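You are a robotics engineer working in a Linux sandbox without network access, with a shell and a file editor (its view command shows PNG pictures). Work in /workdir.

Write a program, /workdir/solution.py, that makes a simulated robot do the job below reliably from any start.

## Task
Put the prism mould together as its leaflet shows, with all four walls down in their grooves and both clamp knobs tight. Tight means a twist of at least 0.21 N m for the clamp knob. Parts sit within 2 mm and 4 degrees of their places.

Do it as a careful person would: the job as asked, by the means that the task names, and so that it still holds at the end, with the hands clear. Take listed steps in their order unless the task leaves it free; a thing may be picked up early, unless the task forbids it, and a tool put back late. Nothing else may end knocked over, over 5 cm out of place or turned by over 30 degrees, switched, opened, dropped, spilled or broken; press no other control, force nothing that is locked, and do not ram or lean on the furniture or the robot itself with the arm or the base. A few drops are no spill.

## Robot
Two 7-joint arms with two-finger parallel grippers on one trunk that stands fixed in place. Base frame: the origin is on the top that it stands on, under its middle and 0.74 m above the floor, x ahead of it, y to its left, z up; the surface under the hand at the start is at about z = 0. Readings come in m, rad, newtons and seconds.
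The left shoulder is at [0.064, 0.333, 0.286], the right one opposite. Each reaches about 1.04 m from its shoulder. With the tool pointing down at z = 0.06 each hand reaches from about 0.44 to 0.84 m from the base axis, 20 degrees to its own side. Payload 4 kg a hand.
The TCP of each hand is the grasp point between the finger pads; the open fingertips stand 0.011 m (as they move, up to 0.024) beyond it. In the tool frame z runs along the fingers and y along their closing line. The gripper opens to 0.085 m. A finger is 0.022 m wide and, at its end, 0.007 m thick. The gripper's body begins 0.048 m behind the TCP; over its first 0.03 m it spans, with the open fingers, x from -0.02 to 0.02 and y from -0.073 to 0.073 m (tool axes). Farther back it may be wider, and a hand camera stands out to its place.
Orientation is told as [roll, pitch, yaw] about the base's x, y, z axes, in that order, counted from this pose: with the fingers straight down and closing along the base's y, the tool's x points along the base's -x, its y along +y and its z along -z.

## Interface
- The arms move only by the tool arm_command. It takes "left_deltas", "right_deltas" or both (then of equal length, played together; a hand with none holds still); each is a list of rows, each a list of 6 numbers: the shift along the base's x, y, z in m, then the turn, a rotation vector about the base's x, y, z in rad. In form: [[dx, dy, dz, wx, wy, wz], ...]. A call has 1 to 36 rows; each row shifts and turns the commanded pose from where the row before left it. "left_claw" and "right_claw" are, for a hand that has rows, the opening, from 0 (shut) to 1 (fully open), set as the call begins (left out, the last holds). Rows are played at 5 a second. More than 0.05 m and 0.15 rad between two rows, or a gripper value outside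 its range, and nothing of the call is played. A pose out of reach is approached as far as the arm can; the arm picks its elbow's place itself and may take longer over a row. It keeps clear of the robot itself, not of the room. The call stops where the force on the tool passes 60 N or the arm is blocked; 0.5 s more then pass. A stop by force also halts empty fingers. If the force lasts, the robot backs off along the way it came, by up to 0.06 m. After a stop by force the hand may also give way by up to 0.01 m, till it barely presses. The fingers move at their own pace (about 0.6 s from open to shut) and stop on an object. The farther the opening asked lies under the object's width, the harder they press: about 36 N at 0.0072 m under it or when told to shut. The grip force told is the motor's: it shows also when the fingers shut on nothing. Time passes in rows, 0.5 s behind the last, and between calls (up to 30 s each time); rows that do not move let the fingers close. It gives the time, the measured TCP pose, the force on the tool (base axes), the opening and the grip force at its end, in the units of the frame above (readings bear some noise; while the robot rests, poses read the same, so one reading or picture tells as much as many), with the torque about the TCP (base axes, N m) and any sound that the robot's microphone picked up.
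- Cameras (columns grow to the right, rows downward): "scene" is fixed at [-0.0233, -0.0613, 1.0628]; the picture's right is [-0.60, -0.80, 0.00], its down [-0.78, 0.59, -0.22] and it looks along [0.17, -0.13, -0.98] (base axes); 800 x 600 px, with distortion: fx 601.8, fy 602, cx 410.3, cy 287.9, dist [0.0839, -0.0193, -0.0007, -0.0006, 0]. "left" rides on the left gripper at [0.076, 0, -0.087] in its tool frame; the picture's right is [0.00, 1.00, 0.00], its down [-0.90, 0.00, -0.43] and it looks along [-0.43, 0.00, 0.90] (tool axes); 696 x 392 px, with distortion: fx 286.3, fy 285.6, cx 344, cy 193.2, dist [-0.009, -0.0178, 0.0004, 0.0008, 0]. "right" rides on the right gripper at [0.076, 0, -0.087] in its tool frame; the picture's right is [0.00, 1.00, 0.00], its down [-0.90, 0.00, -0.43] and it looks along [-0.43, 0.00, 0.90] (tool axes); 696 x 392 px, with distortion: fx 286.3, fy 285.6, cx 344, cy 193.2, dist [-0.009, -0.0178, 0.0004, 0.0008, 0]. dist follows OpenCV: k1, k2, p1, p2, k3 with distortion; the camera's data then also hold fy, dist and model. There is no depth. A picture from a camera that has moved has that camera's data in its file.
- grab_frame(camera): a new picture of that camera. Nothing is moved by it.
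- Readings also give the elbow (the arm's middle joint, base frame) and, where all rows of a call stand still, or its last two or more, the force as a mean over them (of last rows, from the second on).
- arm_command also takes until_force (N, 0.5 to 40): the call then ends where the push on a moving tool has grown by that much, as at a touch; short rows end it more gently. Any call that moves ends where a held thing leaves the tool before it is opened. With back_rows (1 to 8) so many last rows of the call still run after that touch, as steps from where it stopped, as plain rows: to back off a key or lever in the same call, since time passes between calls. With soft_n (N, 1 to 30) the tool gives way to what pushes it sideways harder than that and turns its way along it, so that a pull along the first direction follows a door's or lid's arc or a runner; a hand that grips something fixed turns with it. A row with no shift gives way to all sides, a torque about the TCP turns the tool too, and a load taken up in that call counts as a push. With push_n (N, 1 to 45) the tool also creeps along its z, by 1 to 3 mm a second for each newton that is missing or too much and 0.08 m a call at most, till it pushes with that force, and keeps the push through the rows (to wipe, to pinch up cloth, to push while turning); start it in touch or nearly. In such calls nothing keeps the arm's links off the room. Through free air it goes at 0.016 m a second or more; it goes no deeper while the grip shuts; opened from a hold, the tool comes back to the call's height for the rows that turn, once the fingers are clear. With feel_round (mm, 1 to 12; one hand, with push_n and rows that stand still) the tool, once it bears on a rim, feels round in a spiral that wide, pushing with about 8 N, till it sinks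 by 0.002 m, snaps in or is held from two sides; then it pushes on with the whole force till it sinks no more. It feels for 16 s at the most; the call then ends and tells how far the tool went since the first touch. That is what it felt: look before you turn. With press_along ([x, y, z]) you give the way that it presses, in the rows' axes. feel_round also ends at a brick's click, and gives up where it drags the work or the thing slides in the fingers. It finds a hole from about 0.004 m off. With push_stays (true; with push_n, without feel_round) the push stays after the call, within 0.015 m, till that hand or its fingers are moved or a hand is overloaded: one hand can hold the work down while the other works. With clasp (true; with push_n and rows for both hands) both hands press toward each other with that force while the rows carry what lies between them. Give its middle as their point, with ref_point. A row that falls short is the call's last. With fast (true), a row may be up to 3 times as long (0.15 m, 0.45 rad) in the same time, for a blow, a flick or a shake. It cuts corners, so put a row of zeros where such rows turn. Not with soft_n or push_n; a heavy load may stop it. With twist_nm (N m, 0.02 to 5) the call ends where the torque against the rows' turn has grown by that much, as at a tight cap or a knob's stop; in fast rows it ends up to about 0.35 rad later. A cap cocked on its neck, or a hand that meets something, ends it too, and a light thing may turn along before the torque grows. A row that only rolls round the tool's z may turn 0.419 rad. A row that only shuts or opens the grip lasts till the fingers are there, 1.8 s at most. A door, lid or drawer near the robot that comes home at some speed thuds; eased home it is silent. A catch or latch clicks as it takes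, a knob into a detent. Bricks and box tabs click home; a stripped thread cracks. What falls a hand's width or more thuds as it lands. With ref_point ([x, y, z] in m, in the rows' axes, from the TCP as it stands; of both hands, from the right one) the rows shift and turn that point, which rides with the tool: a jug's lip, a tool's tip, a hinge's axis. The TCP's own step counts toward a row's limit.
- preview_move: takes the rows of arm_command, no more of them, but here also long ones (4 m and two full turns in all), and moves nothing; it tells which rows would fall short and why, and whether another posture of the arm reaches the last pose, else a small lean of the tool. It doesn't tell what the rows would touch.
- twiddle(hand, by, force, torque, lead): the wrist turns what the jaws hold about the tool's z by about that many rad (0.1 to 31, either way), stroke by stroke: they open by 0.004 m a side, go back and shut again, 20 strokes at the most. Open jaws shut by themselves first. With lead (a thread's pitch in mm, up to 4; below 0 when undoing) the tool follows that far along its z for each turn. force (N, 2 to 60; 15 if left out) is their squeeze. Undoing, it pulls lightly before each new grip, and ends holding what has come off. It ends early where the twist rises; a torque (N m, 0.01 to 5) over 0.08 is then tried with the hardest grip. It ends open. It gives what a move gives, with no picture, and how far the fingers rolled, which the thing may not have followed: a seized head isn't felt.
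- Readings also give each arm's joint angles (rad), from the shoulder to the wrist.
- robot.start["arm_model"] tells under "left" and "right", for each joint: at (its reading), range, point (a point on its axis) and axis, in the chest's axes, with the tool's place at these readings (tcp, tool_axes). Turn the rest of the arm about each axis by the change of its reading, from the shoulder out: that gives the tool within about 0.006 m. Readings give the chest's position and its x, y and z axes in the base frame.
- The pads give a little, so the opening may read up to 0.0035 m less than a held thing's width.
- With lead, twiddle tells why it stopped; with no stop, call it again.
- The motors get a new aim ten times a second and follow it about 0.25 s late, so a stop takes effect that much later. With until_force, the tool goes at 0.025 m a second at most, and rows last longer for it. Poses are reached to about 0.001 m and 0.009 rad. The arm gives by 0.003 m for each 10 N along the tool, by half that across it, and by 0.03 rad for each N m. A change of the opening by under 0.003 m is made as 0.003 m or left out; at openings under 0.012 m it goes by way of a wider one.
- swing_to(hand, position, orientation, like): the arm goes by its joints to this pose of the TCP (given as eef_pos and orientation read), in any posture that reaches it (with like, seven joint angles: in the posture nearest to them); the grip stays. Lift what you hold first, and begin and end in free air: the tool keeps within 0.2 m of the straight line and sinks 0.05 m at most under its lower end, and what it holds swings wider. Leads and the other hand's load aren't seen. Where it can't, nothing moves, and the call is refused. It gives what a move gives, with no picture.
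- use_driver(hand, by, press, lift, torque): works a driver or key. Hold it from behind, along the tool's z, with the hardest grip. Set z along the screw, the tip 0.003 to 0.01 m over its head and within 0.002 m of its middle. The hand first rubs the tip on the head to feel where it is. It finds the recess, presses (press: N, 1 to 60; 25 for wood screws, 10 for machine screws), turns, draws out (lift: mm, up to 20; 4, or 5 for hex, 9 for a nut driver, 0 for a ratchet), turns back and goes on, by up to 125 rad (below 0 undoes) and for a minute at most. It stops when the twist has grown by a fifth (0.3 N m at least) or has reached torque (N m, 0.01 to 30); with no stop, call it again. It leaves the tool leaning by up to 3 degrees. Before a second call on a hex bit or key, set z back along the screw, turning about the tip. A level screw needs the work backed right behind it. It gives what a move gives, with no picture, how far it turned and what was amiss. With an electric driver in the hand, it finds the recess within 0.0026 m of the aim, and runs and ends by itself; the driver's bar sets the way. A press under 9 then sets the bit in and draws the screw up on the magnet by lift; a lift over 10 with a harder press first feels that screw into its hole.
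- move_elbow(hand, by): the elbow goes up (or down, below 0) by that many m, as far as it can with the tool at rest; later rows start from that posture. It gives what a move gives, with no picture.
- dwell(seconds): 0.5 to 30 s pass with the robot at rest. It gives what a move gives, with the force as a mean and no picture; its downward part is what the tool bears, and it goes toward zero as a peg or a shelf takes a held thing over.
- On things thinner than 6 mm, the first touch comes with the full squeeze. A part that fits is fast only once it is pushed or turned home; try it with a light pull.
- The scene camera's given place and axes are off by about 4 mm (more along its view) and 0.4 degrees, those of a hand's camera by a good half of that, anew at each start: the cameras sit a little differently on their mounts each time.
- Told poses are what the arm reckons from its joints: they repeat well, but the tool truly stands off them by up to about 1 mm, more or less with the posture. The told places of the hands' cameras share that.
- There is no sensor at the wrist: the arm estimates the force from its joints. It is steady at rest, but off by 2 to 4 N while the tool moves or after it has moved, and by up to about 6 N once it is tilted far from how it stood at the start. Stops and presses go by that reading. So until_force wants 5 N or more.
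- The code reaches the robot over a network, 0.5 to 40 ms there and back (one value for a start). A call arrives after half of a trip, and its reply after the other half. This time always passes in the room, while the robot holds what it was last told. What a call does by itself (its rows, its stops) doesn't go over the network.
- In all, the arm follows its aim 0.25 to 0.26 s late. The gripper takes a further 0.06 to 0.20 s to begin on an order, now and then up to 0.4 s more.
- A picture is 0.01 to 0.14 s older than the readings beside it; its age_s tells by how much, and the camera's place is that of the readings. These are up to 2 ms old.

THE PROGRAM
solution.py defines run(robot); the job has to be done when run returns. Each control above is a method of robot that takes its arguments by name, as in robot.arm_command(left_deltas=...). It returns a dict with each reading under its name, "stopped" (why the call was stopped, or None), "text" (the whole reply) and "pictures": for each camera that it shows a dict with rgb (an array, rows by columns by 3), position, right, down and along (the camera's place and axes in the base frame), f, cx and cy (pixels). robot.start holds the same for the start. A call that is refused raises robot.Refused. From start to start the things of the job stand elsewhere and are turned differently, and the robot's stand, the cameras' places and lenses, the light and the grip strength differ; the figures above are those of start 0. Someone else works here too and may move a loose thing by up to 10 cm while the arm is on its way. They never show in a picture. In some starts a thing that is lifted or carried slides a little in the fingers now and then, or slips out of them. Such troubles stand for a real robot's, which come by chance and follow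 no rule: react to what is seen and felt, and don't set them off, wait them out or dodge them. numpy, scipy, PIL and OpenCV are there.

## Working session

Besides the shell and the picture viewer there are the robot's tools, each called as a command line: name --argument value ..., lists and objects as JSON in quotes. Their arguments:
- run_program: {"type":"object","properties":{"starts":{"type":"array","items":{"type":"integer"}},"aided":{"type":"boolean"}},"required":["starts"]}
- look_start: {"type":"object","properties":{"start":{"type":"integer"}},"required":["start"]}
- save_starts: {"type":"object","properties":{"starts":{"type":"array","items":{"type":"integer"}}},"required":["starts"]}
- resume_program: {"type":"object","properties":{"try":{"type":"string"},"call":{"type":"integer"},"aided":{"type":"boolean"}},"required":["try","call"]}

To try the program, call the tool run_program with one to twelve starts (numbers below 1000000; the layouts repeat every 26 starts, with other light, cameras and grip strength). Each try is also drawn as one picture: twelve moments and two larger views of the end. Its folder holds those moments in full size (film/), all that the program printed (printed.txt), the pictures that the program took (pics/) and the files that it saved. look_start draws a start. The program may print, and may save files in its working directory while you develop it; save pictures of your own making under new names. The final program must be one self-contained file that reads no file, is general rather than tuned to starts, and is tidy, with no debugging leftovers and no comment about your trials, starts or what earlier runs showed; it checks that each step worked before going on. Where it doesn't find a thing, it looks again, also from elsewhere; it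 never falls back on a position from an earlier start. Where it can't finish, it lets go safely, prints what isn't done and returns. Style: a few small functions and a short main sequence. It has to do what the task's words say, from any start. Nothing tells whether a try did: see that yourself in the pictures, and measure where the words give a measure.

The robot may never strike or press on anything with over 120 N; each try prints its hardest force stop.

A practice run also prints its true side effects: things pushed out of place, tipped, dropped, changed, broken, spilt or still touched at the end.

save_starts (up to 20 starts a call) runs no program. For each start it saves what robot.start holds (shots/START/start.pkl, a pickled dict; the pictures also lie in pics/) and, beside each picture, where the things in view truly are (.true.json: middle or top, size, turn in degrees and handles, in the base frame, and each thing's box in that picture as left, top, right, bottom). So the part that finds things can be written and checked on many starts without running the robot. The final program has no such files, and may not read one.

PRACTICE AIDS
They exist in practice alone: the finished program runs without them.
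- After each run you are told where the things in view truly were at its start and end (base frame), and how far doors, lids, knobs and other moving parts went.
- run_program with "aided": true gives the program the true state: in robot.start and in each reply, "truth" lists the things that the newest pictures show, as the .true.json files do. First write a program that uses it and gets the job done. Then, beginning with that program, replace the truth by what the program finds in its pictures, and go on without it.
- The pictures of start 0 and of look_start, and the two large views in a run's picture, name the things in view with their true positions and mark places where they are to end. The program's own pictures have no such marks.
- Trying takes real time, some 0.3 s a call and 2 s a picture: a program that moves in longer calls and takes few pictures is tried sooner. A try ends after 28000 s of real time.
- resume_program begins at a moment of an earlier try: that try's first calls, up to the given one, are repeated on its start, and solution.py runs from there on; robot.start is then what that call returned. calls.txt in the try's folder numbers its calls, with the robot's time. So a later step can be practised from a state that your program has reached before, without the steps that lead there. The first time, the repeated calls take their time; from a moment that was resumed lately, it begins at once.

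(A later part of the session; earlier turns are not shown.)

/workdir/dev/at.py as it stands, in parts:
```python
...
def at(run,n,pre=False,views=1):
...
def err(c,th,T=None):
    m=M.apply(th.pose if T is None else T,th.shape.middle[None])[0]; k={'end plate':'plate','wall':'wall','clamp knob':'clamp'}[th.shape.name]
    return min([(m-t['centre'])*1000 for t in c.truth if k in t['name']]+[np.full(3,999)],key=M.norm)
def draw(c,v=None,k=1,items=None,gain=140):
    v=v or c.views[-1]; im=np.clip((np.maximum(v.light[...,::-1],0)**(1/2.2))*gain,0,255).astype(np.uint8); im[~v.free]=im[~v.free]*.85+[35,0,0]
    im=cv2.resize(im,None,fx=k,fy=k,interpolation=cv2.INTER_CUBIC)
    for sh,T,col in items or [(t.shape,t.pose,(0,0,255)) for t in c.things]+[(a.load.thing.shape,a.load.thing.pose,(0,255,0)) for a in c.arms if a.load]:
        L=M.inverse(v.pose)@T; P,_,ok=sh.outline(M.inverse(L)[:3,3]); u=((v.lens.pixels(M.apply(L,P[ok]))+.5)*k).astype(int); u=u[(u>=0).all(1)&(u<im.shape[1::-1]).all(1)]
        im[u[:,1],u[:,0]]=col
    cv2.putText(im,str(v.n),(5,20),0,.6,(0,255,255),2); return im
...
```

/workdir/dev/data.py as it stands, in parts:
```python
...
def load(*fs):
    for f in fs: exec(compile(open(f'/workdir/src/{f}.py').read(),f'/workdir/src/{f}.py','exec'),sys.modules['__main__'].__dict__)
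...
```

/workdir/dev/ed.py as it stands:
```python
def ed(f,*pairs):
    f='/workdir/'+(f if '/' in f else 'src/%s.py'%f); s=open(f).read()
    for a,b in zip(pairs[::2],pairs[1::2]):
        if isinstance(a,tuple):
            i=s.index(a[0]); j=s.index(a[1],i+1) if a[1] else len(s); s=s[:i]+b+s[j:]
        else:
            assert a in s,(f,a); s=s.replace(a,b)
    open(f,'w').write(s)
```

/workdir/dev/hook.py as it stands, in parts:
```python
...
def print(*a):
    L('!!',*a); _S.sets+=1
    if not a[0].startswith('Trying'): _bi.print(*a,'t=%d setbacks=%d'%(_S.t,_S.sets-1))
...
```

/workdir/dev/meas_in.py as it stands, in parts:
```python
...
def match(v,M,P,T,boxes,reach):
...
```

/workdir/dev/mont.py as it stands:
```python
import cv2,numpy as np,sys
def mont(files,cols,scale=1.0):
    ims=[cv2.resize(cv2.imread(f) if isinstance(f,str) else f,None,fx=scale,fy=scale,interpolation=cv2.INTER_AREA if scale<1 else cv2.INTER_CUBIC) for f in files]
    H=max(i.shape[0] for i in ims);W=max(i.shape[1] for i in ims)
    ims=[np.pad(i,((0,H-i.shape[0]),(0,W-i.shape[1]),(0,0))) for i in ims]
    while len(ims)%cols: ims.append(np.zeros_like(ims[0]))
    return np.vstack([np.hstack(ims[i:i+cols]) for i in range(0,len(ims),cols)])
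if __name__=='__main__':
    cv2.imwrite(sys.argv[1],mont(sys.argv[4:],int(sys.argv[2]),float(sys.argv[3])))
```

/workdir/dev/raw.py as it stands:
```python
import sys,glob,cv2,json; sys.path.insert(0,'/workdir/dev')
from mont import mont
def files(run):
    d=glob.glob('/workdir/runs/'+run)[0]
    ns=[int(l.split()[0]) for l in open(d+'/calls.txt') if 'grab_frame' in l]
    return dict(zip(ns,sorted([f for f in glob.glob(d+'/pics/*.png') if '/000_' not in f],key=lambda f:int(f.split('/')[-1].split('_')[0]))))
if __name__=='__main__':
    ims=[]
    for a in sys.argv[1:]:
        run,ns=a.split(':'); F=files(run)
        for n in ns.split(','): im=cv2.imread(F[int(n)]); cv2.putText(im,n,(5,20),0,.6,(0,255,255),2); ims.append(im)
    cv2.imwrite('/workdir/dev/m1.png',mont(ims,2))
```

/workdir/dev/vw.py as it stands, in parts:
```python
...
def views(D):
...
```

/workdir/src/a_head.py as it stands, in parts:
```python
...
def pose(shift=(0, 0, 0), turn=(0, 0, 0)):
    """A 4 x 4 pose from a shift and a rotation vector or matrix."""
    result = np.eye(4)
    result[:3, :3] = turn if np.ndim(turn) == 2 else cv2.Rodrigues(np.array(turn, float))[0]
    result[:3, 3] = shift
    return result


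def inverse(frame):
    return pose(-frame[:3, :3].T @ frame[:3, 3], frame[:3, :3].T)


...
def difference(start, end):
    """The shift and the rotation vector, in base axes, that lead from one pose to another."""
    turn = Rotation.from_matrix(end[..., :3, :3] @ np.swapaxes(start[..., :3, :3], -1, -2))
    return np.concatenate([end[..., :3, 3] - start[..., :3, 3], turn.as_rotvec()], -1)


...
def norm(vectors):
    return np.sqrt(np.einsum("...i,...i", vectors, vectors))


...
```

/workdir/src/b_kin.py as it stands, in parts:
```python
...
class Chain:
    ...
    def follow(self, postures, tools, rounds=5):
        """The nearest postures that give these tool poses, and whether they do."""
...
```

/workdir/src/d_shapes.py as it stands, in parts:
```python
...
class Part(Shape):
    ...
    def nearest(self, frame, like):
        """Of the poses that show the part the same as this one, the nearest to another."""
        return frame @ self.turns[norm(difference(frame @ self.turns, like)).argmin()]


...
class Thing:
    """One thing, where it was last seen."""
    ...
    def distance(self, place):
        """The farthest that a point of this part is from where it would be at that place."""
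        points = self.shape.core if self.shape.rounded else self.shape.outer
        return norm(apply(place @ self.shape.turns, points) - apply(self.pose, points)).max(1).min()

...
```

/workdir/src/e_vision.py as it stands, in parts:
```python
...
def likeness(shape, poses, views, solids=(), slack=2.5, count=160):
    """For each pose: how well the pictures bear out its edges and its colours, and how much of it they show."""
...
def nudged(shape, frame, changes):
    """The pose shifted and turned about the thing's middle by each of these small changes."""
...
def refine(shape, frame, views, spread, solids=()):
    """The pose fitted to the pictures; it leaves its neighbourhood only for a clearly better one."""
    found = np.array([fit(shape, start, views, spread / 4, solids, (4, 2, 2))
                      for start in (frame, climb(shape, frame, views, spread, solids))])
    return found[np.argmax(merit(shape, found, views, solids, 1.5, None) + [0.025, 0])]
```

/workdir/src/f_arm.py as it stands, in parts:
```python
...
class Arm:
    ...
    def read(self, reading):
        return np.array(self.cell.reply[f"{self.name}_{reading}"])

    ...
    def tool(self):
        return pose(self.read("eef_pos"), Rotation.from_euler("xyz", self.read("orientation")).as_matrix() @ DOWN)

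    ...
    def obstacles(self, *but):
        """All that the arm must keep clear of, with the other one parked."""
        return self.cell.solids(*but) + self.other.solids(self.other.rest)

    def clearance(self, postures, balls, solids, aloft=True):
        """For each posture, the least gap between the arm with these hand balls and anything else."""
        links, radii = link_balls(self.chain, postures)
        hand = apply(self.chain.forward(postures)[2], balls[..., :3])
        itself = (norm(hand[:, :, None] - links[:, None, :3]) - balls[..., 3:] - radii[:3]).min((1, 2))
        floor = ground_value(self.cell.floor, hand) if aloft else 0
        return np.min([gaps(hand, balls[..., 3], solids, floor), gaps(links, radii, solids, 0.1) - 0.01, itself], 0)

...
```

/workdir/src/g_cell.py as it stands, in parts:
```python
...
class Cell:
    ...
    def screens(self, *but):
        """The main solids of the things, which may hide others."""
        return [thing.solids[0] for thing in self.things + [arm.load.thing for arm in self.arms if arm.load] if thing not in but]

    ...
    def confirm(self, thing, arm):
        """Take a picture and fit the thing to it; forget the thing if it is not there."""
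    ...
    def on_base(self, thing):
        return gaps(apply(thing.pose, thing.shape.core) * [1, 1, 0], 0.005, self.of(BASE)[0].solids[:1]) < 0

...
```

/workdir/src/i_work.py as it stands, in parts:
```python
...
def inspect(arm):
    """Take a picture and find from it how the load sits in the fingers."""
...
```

resume_program --try "020_start23" --call 120

```text
start 23: the program ran to its end; ended at 272 s after 24 calls; force stops 0; side effects: pm end0 is still touched; picture: runs/021_start23/film.png
truly, at the start (base frame, m): grooved end plate middle [0.356, -0.414, 0.02], turned 81.0 degrees; grooved end plate middle [0.388, -0.498, 0.02], turned 80.0 degrees; mould wall middle [0.063, -0.1, 0.02], turned -176.0 degrees; mould wall middle [0.174, 0.031, 0.02], turned -139.0 degrees; mould wall middle [0.3, 0.062, 0.02], turned -86.0 degrees; mould wall middle [0.371, 0.016, 0.02], turned -90.0 degrees; clamp knob middle [0.168, -0.654, 0.012], turned 178.0 degrees; clamp knob middle [0.305, -0.681, 0.012], turned -31.0 degrees; prism mould leaflet middle [0.605, -0.18, 0.133], turned -91.0 degrees; prism mould base middle [0.305, -0.22, 0.014], turned -90.0 degrees; knob peg block middle [0.305, -0.61, 0.013], turned -90.0 degrees; mortar prism middle [0.65, 0.196, 0.02], turned -85.0 degrees
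truly, at the end (base frame, m): grooved end plate middle [0.302, -0.011, 0.142], turned -123.0 degrees; grooved end plate middle [0.305, -0.12, 0.03], turned 90.0 degrees; mould wall middle [0.063, -0.1, 0.02], turned -176.0 degrees; mould wall middle [0.174, 0.031, 0.02], turned -139.0 degrees; mould wall middle [0.3, 0.062, 0.02], turned -86.0 degrees; mould wall middle [0.371, 0.016, 0.02], turned -90.0 degrees; clamp knob middle [0.168, -0.654, 0.012], turned 178.0 degrees; clamp knob middle [0.305, -0.681, 0.012], turned -31.0 degrees; prism mould base middle [0.305, -0.22, 0.014], turned -90.0 degrees; prism mould leaflet middle [0.605, -0.18, 0.133], turned -91.0 degrees; mortar prism middle [0.65, 0.196, 0.02], turned -85.0 degrees
[(0.8, 'REF', 0.02), (0.6, 0.04, 0.07), (0.45, 0.06, 0.06), (0.3, 0.06, 0.06), (0.15, 0.07, 0.05)]
[0.05, 0.05, 0.06, 0.07, 0.05, 0.04, 0.03, 0.01, 0.02, 0.04] back REF
aside REF 0.02 REF
```

```bash
cd /workdir/dev; ./lg 020_start9 130 146 | cut -c1-150; ./lg 020_start58 146 156 | cut -c1-150;  ./lg 020_start58 306 322 | cut -c1-150; ./lg 020_start55 394 394 | grep take | cut -c1-150 | head -5; cat > t22.py <<'E'
from at import *
for run,n,g in(('020_start9',136,0),('020_start58',152,0)):
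    c=at(run,n); a=c.arm; th=min(c.of(WALL),key=lambda t:norm(t.middle-a.tool[:3,3]))
    for g in(0,1):
        q,ok=a.chain.follow(a.posture,th.pose@WALL.grasps.tools[g],12); print(a.posture,q,ok,a.clearance(q,WALL.grasps.hands[g],a.obstacles(th),False))
E
OMP_NUM_THREADS=1 python3 t22.py
```

```text
131 248 confirm 0.62 end plate at [305. -319. 30.2] yaw -179.8 tilt 0.3 | err [0. -0. 0.2] yaw -90.0 tilt 0
131 248 take right wall [304.11 16.38 20. ] grasp 1 tilt 12 [1.06 0.75 -0. 1.76 0.19 0.81 0.58]
136 256 confirm 0.78 wall at [300.5 34.4 20. ] yaw 102.6 tilt 0.0 | err [-4.5 18.4 0. ] yaw -77.0 tilt 0
136 256 !! Trying again: the wall lies otherwise than was thought.
136 256 take right wall [196.06 82. 20. ] grasp 1 tilt 12 [1.36 0.76 -0. 1.72 0.2 0.82 0.61]
141 262 confirm 0.76 wall at [186.7 98.1 20. ] yaw 120.7 tilt 0.0 | err [-9.3 17.1 0. ] yaw -59.0 tilt 0
141 262 !! Trying again: the wall lies otherwise than was thought.
141 262 take right wall [399.75 41.52 20. ] grasp 0 tilt 12 [0.93 0.86 -0. 1.47 0.19 0.96 0.73]
146 268 confirm 0.78 wall at [400.3 41.4 20. ] yaw -78.1 tilt 0.0 | err [0.3 0.4 -0. ] yaw -78.0 tilt 0
147 291 confirm 0.78 wall at [379.1 -220.5 29. ] yaw -90.1 tilt 0.9 | err [-0.9 -0.5 -1. ] yaw -90.0 tilt 0
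147 291 take right wall [310.18 107.55 20. ] grasp 1 tilt 12 [1.1 0.9 -0. 1.38 0.09 1.06 0.32]
152 297 confirm 0.77 wall at [311.5 125.7 20. ] yaw 84.2 tilt 0.0 | err [1.5 17.7 0. ] yaw 84.0 tilt 0
152 297 !! Trying again: the wall lies otherwise than was thought.
152 297 take right wall [425.19 51.5 20. ] grasp 0 tilt 12 [0.88 0.93 -0. 1.3 0.13 1.09 0.5 ]
307 618 twiddle 14.312 None [304.9 -115.1 90.2] [0.003, -0.004, -0.19]
309 690 twiddle 15.708 None [305.5 -115.2 88.5] [-0.005, 0.003, -0.196]
311 741 twiddle 7.837 the twist at the wrist rose to the torque asked for [304.7 -114.5 87.7] [0.017, 0.004, 2.354]
313 754 twiddle 0.017 the twist at the wrist rose to the torque asked for [305.3 -115.5 87.3] [0.007, 0.0, 2.199]
316 756 !! Trying again: the clamp knob is not where it was.
316 756 detect ['clamp knob'] 1 cpu 1.4
322 772 detect ['clamp knob'] 2 cpu 3.0
322 772 take right clamp knob [357.31 -667.66 29.62] grasp 44 tilt 46 [-1.44 0.86 -0. 1.98 -1.16 0.88 -0.11]
[ 1.03  0.6  -0.05  1.68  0.19  1.03  0.61] [[ 0.09  1.29 -1.44  2.01  1.42  1.13  2.85]] [ True] [0.01]
[ 1.03  0.6  -0.05  1.68  0.19  1.03  0.61] [[ 1.07  0.77 -0.03  1.7   0.21  0.84  0.54]] [ True] [0.01]
[ 1.07  0.78 -0.05  1.31  0.11  1.25  0.31] [[ 1.6   0.94  0.98  1.84 -1.23  0.91 -1.68]] [ True] [0.01]
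[ 1.07  0.78 -0.05  1.31  0.11  1.25  0.31] [[ 1.09  0.94 -0.04  1.3   0.12  1.11  0.29]] [ True] [0.01]
```

```bash
cd /workdir/dev; cat > t22.py <<'E'
from at import *
ims=[]
for run,n in(('020_start9',136),('020_start58',152)):
    c=at(run,n); a=c.arm; th=min(c.of(WALL),key=lambda t:norm(t.middle-a.tool[:3,3])); c0=at(run,n,True); t0=min(c0.of(WALL),key=lambda t:norm(t.middle-a.tool[:3,3]))
    F=fit(WALL,t0.pose,c.views,LEVEL/4,c.screens(th),(4,2,2)); P=np.array([t0.pose,F,th.pose]); print(err(c,th,F),likeness(WALL,P,c.views,c.screens(th),1.5,None))
    for T in(F,th.pose):
        im=draw(c,k=3,items=[(WALL,T,(0,0,255))]); e=cv2.resize(np.uint8(c.views[0].edge_gaps.min(-1)==0),None,fx=3,fy=3,interpolation=0); im[(e>0)&(im[...,0]>0)]//=np.uint8([2,1,2]); ims.append(im[:810,880:1180])
cv2.imwrite('m1.png',mont(ims,4))
E
OMP_NUM_THREADS=1 python3 t22.py
```

```text
[-0.36 -0.03  0.  ] (array([0.52, 0.62, 0.72]), array([0.94, 0.94, 0.93]), array([0.99, 0.99, 0.79]))
[-0.31 -0.28  0.  ] (array([0.43, 0.62, 0.7 ]), array([0.94, 0.94, 0.93]), array([0.99, 0.99, 0.79]))
```

View /workdir/dev/m1.png

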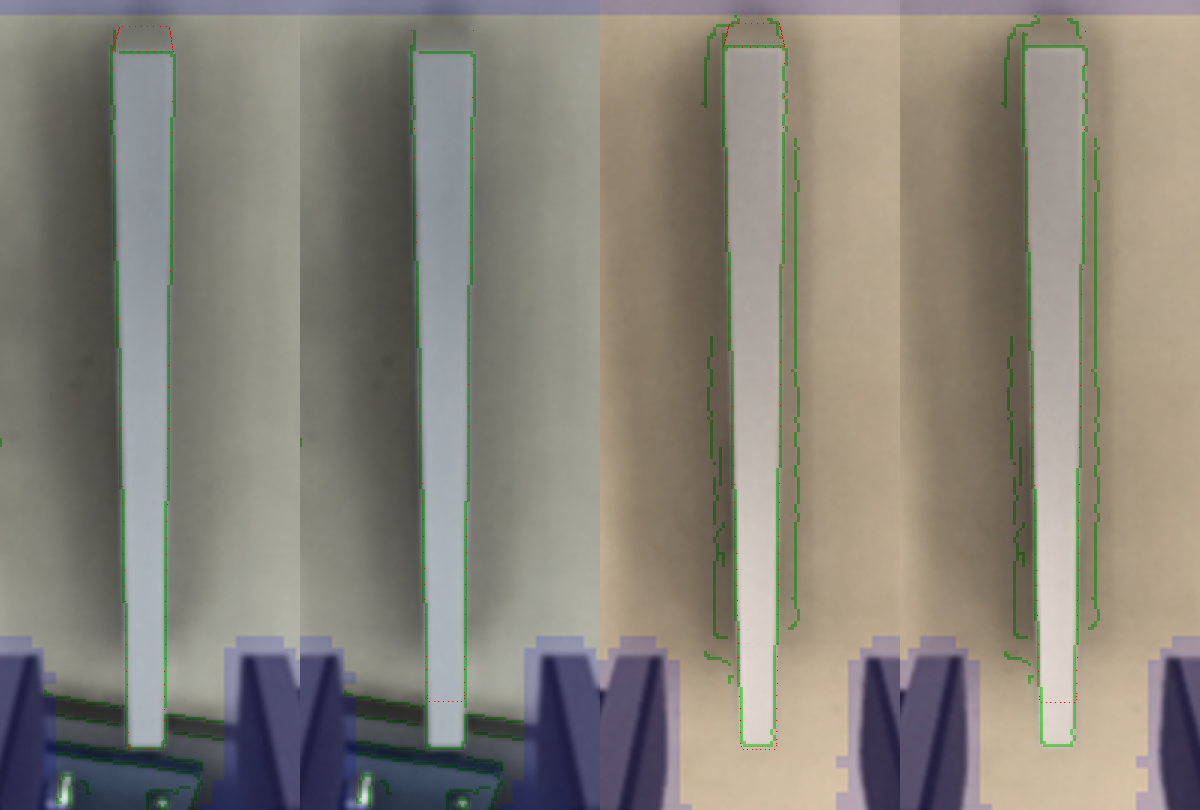

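```bash
cd /workdir/dev; python3 - <<'E'
from ed import ed
ed('e_vision','def climb(','''def best_of(shape, poses, views, solids, slack=1.5, count=None, lead=0.0):
    """The likeliest of some nearby poses. The first has a lead, and no other gains by showing less of the thing."""
    poses = np.array(poses)
    edges, colours, shown = likeness(shape, poses, views, solids, slack, count)
    merits = edges * np.minimum(colours + 0.15, 1) * np.minimum((shown + 0.15) / (shown[0] + 0.15), 1)
    merits[0] += lead
    return poses[merits.argmax()]


def climb(''',
('        tried = np.vstack([[frame], nudged','    return frame'),'''        frame = best_of(shape, [frame, *nudged(shape, frame, changes)], views, solids, 2 + 2 * scale, 160)
''',
('    found = np.array([fit(',None),'''    found = [fit(shape, start, views, spread / 4, solids, (4, 2, 2)) for start in (frame, climb(shape, frame, views, spread, solids))]
    return best_of(shape, found, views, solids, lead=0.02 + 2 * norm(found[1][:3, 3] - found[0][:3, 3]))
''')
ed('i_work',('    seen = refine(part, thought','    load.grasp = inverse(seen)'),'''    seen, slid = fit(part, thought, [close], FIRM, reaches=(3, 2, 2)), refine(part, thought, [close], IN_HAND)
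    if Thing(part, seen).distance(slid) > 0.0015:
        seen = best_of(part, [seen, slid], [close], (), lead=0.04)
''','PROBES =','FIRM = np.array([4e-4, 4e-4, 2e-4, 0.002, 0.002, 0.005])\nPROBES =')
E
cat > t23.py <<'E'
"in-hand fits, chained per load"
from at import *
def seqs(run):
    S=[]
    for l in open(f'/workdir/runs/{run}/log.txt'):
        w=l.split()
        if len(w)>2 and w[2]=='take': S.append([])
        if len(w)>2 and w[2]=='inspect': S[-1].append(int(w[0]))
    return [s for s in S if s]
if __name__=='__main__':
  E={}
  for d in sorted(glob.glob('/workdir/runs/%s'%sys.argv[1])):
    run=d.split('/')[-1]
    for s in seqs(run):
        g=None
        for n in s[:9]:
            c=at(run,n,True); a=c.arm; c.snap=lambda a:c.views[-1]
            if len(sys.argv)>2 and sys.argv[2] not in a.load.thing.shape.name: break
            if g is not None: a.load.grasp=g
            g0=a.load.grasp; inspect(a); g=a.load.grasp; e=err(c,a.load.thing); ch=difference(inverse(g0),inverse(g))*1000
            E.setdefault(a.load.thing.shape.name,[]).append(norm(e))
            if norm(e)>1.8 or norm(ch[:3])>1.5: print(run[9:],n,a.load.thing.shape.name[:4],'err',e.round(1),'ch',ch.round(1))
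  for k,v in E.items(): print(k,len(v),np.percentile(v,[50,90,100]))
E
OMP_NUM_THREADS=1 python3 t23.py '020*' | sed 's/  */ /g'
```

```text
2 112 end err [ 0.1 0.2 -0.8] ch [ 0.8 0.1 6. -0.7 -7.7 0.9]
20 189 wall err [ 0.1 -0.5 0.4] ch [ 1. -0. 4.6 0. 9.6 0.3]
20 272 clam err [ 0.5 -0.9 -1.9] ch [ 0. -0.4 -0. 0.4 0.4 -0. ]
20 509 clam err [ 0.3 0.5 -0.1] ch [-0.4 0. 4.6 -0. -5.3 0. ]
55 209 wall err [-5.6 -5.2 1.6] ch [ 6. -0.3 -2.7 2.9 -78.5 -0.7]
55 213 wall err [-1.7 -2.4 -2.7] ch [ -4.9 -0.4 4.5 1.8 -37.6 -1.4]
58 200 wall err [-0.9 0.2 1.6] ch [ 0. 0. -0. -0.4 -0.1 0.8]
58 272 clam err [-0.4 0.1 -0.7] ch [ 1.1 0.5 3.3 0.2 26.2 -2.8]
58 453 clam err [-2.2 -1.1 -1.9] ch [ 5.6 -1. 5. 632.3 159. -467.6]
58 455 clam err [-2.2 -1.1 -1.9] ch [ 0. 0. -0. 0. -0. -0.1]
58 460 clam err [ 0.1 -1.2 2.3] ch [ 0. 0. -0. 0. -0. -0.1]
58 658 clam err [-2.1 -0.2 -1. ] ch [-0. 0. 0.1 0. -0.3 -0.3]
9 279 wall err [-0. -0.8 -0.1] ch [ 2.5 -0.1 -0.3 3.6 43.9 -2.7]
9 345 clam err [0.4 4.1 0.4] ch [ -10. -0. -0.7 0.5 -193.5 2.8]
9 348 clam err [-0.2 0.9 -1. ] ch [ 9.6 0.1 1.6 1.5 200. -43. ]
9 367 clam err [ 0.9 5.6 -2.5] ch [ -10.9 -0.1 0.9 0.1 -184. -25. ]
end plate 42 [0.57 0.84 1.34]
wall 63 [0.68 1.08 7.82]
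clamp knob 64 [0.9 2.07 6.19]
```

```bash
cd /workdir/dev; cat > t24.py <<'E'
from at import *
ims=[]
for s in sys.argv[1:]:
    run,n=s.split(':'); n=int(n); c=at(run,n,True); a=c.arm; c.snap=lambda a:c.views[-1]; T0=c.views[-1].told@inverse(a.camera)@inverse(a.load.grasp); inspect(a); th=a.load.thing
    print(s,a.read('width'),np.degrees(np.arccos(-a.tool[2,2])).round(),np.array(likeness(th.shape,np.array([T0,th.pose]),c.views,(),1.5,None)).T.ravel(),[(t['tilt']) for t in c.truth if norm(th.middle-t['centre'])<.02],np.degrees(np.arccos(th.pose[2,2])).round(),err(c,th,T0),err(c,th))
    k=3 if th.shape is KNOB else 1.2
    im=draw(c,k=k,items=[(th.shape,T0,(0,0,255)),(th.shape,th.pose,(0,255,0))],gain=230); ims.append(cv2.getRectSubPix(im,(340,470),(344*k,(235 if k==3 else 196)*k)))
cv2.imwrite('m1.png',mont(ims,4))
E
OMP_NUM_THREADS=1 python3 t24.py 020_start55:209 020_start58:453 020_start9:345 020_start9:341| sed 's/  */ /g'; ./lg 020_start55 195 216 | cut -c1-170; ./lg 020_start58 440 453 | cut -c1-170
```

```text
020_start55:209 0.01 12.0 [0.67 0.58 0.54 0.66 0.79 0.58] [0] 4.0 [-0.05 0.62 0.23] [-5.65 -5.09 1.13]
020_start58:453 0.0296 25.0 [0.42 0.5 0.61 0.49 0.5 0.6 ] [81] 81.0 [-0.81 -0.02 0.36] [-0.77 0.35 0.53]
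020_start9:345 0.0295 0.0 [0.54 0.06 0.53 0.49 0.5 0.63] [0] 11.0 [0.37 0.08 0.24] [ 0.19 4.89 -0.79]
020_start9:341 0.0295 0.0 [0.52 0.83 0.53 0.53 0.83 0.53] [0] 0.0 [-0.47 0.35 0.19] [-0.48 0.36 0.18]
197 363 confirm 0.78 wall at [262.7 361.1 20. ] yaw 58.5 tilt 0.0 | err [-0.3 1.1 -0. ] yaw -121.0 tilt 0
201 369 confirm 0.76 wall at [262.5 360.8 20. ] yaw 58.6 tilt 0.0 | err [-0.5 0.8 -0. ] yaw -121.0 tilt 0
204 376 width 0.01 24.8
206 377 inspect [-0.08 -0.46 -0.02 -0.15 0.18 -0.92] 0.01 wall at [262. 360.4 106.3] yaw 58.6 tilt 0.0 | err [-0. 0.4 -0.7] yaw -121.0 tilt 0
209 380 inspect [0.01 0.01 -0.04 -0.25 -0.11 0.73] 0.01 wall at [289.9 247.6 152.3] yaw 44.6 tilt 0.3 | err [-0.1 0.6 0.3] yaw -135.0 tilt 0
213 385 inspect [0. 0. -0.03 0.25 -0.15 -0.96] 0.01 wall at [290.1 247.2 77.4] yaw 44.7 tilt 0.3 | err [0.1 0.2 -0.6] yaw -135.0 tilt 0
213 385 base 0.32 base at [343.2 194.2 5.1] yaw -135.3 tilt 0.0 | err [0.2 0.2 -8.9] yaw -135.0 tilt 0
215 392 touch [-0.29 0.57 8.11 -2.81 -0.09 0.27] [0.3 -4. -3.3]
215 392 inserted [-0.29 0.57 0.11 -2.81 -0.09 0.27] [0.3 -4. -3.3]
215 392 let go [290.38 247.49 10. ] [-0.29 0.57 0.11 -2.81 -0.09 0.27]
443 1053 confirm 0.80 clamp knob at [361.5 -706.9 12.8] yaw -57.6 tilt 81.0 | err [-0.5 0.1 0.8] yaw -37.0 tilt 81
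448 1061 confirm 0.77 clamp knob at [361.3 -707. 12.8] yaw -57.3 tilt 81.0 | err [-0.7 0. 0.8] yaw -37.0 tilt 81
451 1068 width 0.0296 32.0
453 1069 inspect [-0.33 0.35 -0.04 0.06 -0.03 0.62] 0.0296 clamp knob at [361.2 -706.6 99.5] yaw 32.3 tilt 81.0 | err [-0.8 0.4 0.5] yaw -37.0 tilt 81
```

View /workdir/dev/m1.png

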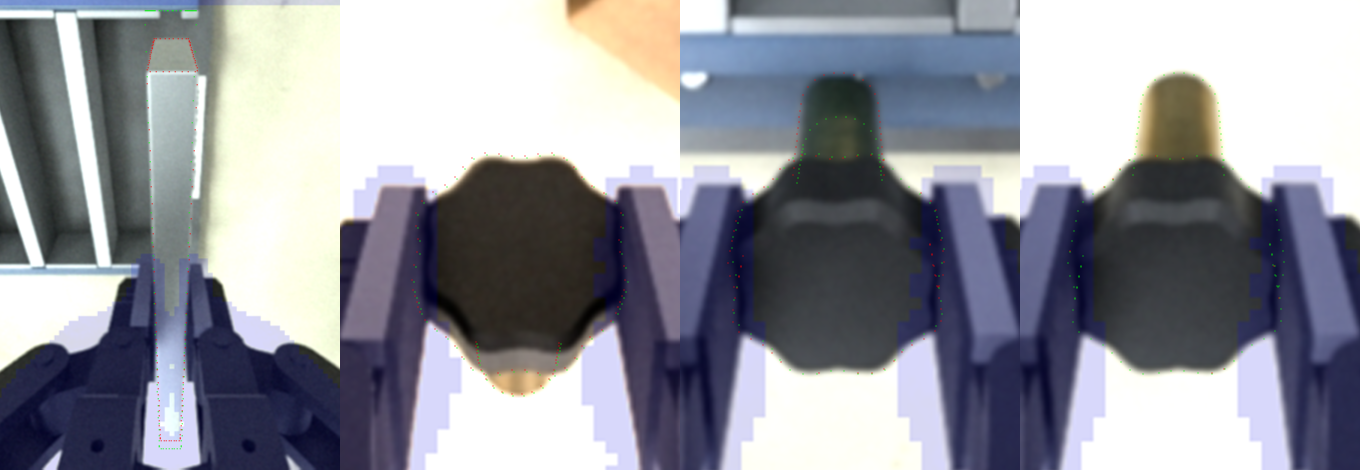

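```bash
cd /workdir/dev; python3 - <<'E'
from ed import ed
ed('e_vision',('def best_of(','def climb('),'''def best_of(shape, poses, views, solids, lead=0.0, slack=None):
    """The likeliest of some nearby poses: by their edges, or with some slack also by their colours.

    The first pose has a lead, and no other gains by showing less of the thing.
    """
    poses = np.array(poses)
    edges, colours, shown = likeness(shape, poses, views, solids, slack or 1.5, slack and 160)
    merits = edges * np.minimum(colours + (0.15 if slack else 1), 1) * np.minimum((shown + 0.15) / (shown[0] + 0.15), 1)
    merits[0] += lead
    return poses[merits.argmax()]


''','2 + 2 * scale, 160)','slack=2 + 2 * scale)')
ed('i_work','[seen, slid], [close], (), lead=0.04','[seen, part.nearest(slid, seen)], [close], (), lead=0.05')
E
OMP_NUM_THREADS=1 python3 t23.py '020*' | sed 's/  */ /g' &
cat > t25.py <<'E'
"confirm calls, redone"
from at import *
E={}
for d in sorted(glob.glob('/workdir/runs/%s'%sys.argv[1])):
    run=d.split('/')[-1]
    for l in open(d+'/log.txt'):
        m=re.match(r'\s*(\d+)\s+\d+\s+confirm \S+ (.*?) at \[(.*?)\]',l)
        if not m: continue
        n=int(m[1]); c=at(run,n,True,views=3); c.snap=lambda a:c.views[-1]; p=np.array(m[3].split(),float)/1000
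        th=min([t for t in c.things if t.shape.name==m[2]],key=lambda t:norm(t.middle-p)); e0=err(c,th)
        if th.shape is KNOB and c.on_base(th): continue
        try: c.confirm(th,c.arm)
        except Setback as s: print(run[9:],n,s,th.score); continue
        e=err(c,th); E.setdefault(m[2],[]).append([norm(e),th.score])
        if norm(e)>2.2: print(run[9:],n,m[2],e0.round(1),e.round(1),'%.2f'%th.score,th.tumbled)
for k,v in E.items(): print(k,len(v),np.percentile(v,[0,10,50,90,100],axis=0).T.ravel())
E
OMP_NUM_THREADS=1 python3 t25.py '020*' | sed 's/  */ /g'; wait
```

```text
2 112 end err [ 0.1 0.2 -0.8] ch [ 0.8 0.1 6. -0.7 -7.7 0.9]
20 189 wall err [ 0.1 -0.5 0.4] ch [ 1. -0. 4.6 0. 9.6 0.3]
20 272 clam err [ 0.5 -0.9 -1.9] ch [ 0. -0.4 -0. 0.4 0.4 -0. ]
20 509 clam err [ 0.3 0.5 -0.1] ch [-0.4 0. 4.6 -0. -5.3 0. ]
58 272 clam err [-0.4 0.1 -0.7] ch [ 1.1 0.5 3.3 0.2 26.2 -2.8]
58 453 clam err [-2.2 -1.1 -1.9] ch [ 5.6 -1. 5. 18.3 155.3 23.5]
58 455 clam err [-2.2 -1.1 -1.9] ch [ 0. -0. -0. 0. 0. 0.]
58 460 clam err [ 0.2 -1.2 2.3] ch [ 0. 0. -0. 0. 0. -0.]
58 658 clam err [-2.1 -0.2 -1. ] ch [-0. 0. 0.1 0. -0.3 -0.3]
9 279 wall err [-0. -0.8 -0.1] ch [ 2.5 -0.1 -0.3 3.6 43.9 -2.7]
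end plate 42 [0.57 0.84 1.34]
wall 63 [0.66 0.93 1.62]
clamp knob 64 [0.8 1.65 3.11]
20 411 the clamp knob is not where it was 0.2168676163597586
58 252 wall [-1.1 -0.6 -0. ] [ 0.8 -1.3 2.6] 0.64 True
9 228 the wall is not where it was 0.2961574988899892
end plate 36 [0.07 0.19 0.42 0.91 1.29 0.59 0.62 0.71 0.79 0.83]
wall 69 [0.1 0.34 0.78 1.56 3.01 0.64 0.7 0.77 0.83 0.86]
clamp knob 33 [0.18 0.38 0.87 1.12 1.37 0.62 0.7 0.76 0.81 0.87]
```

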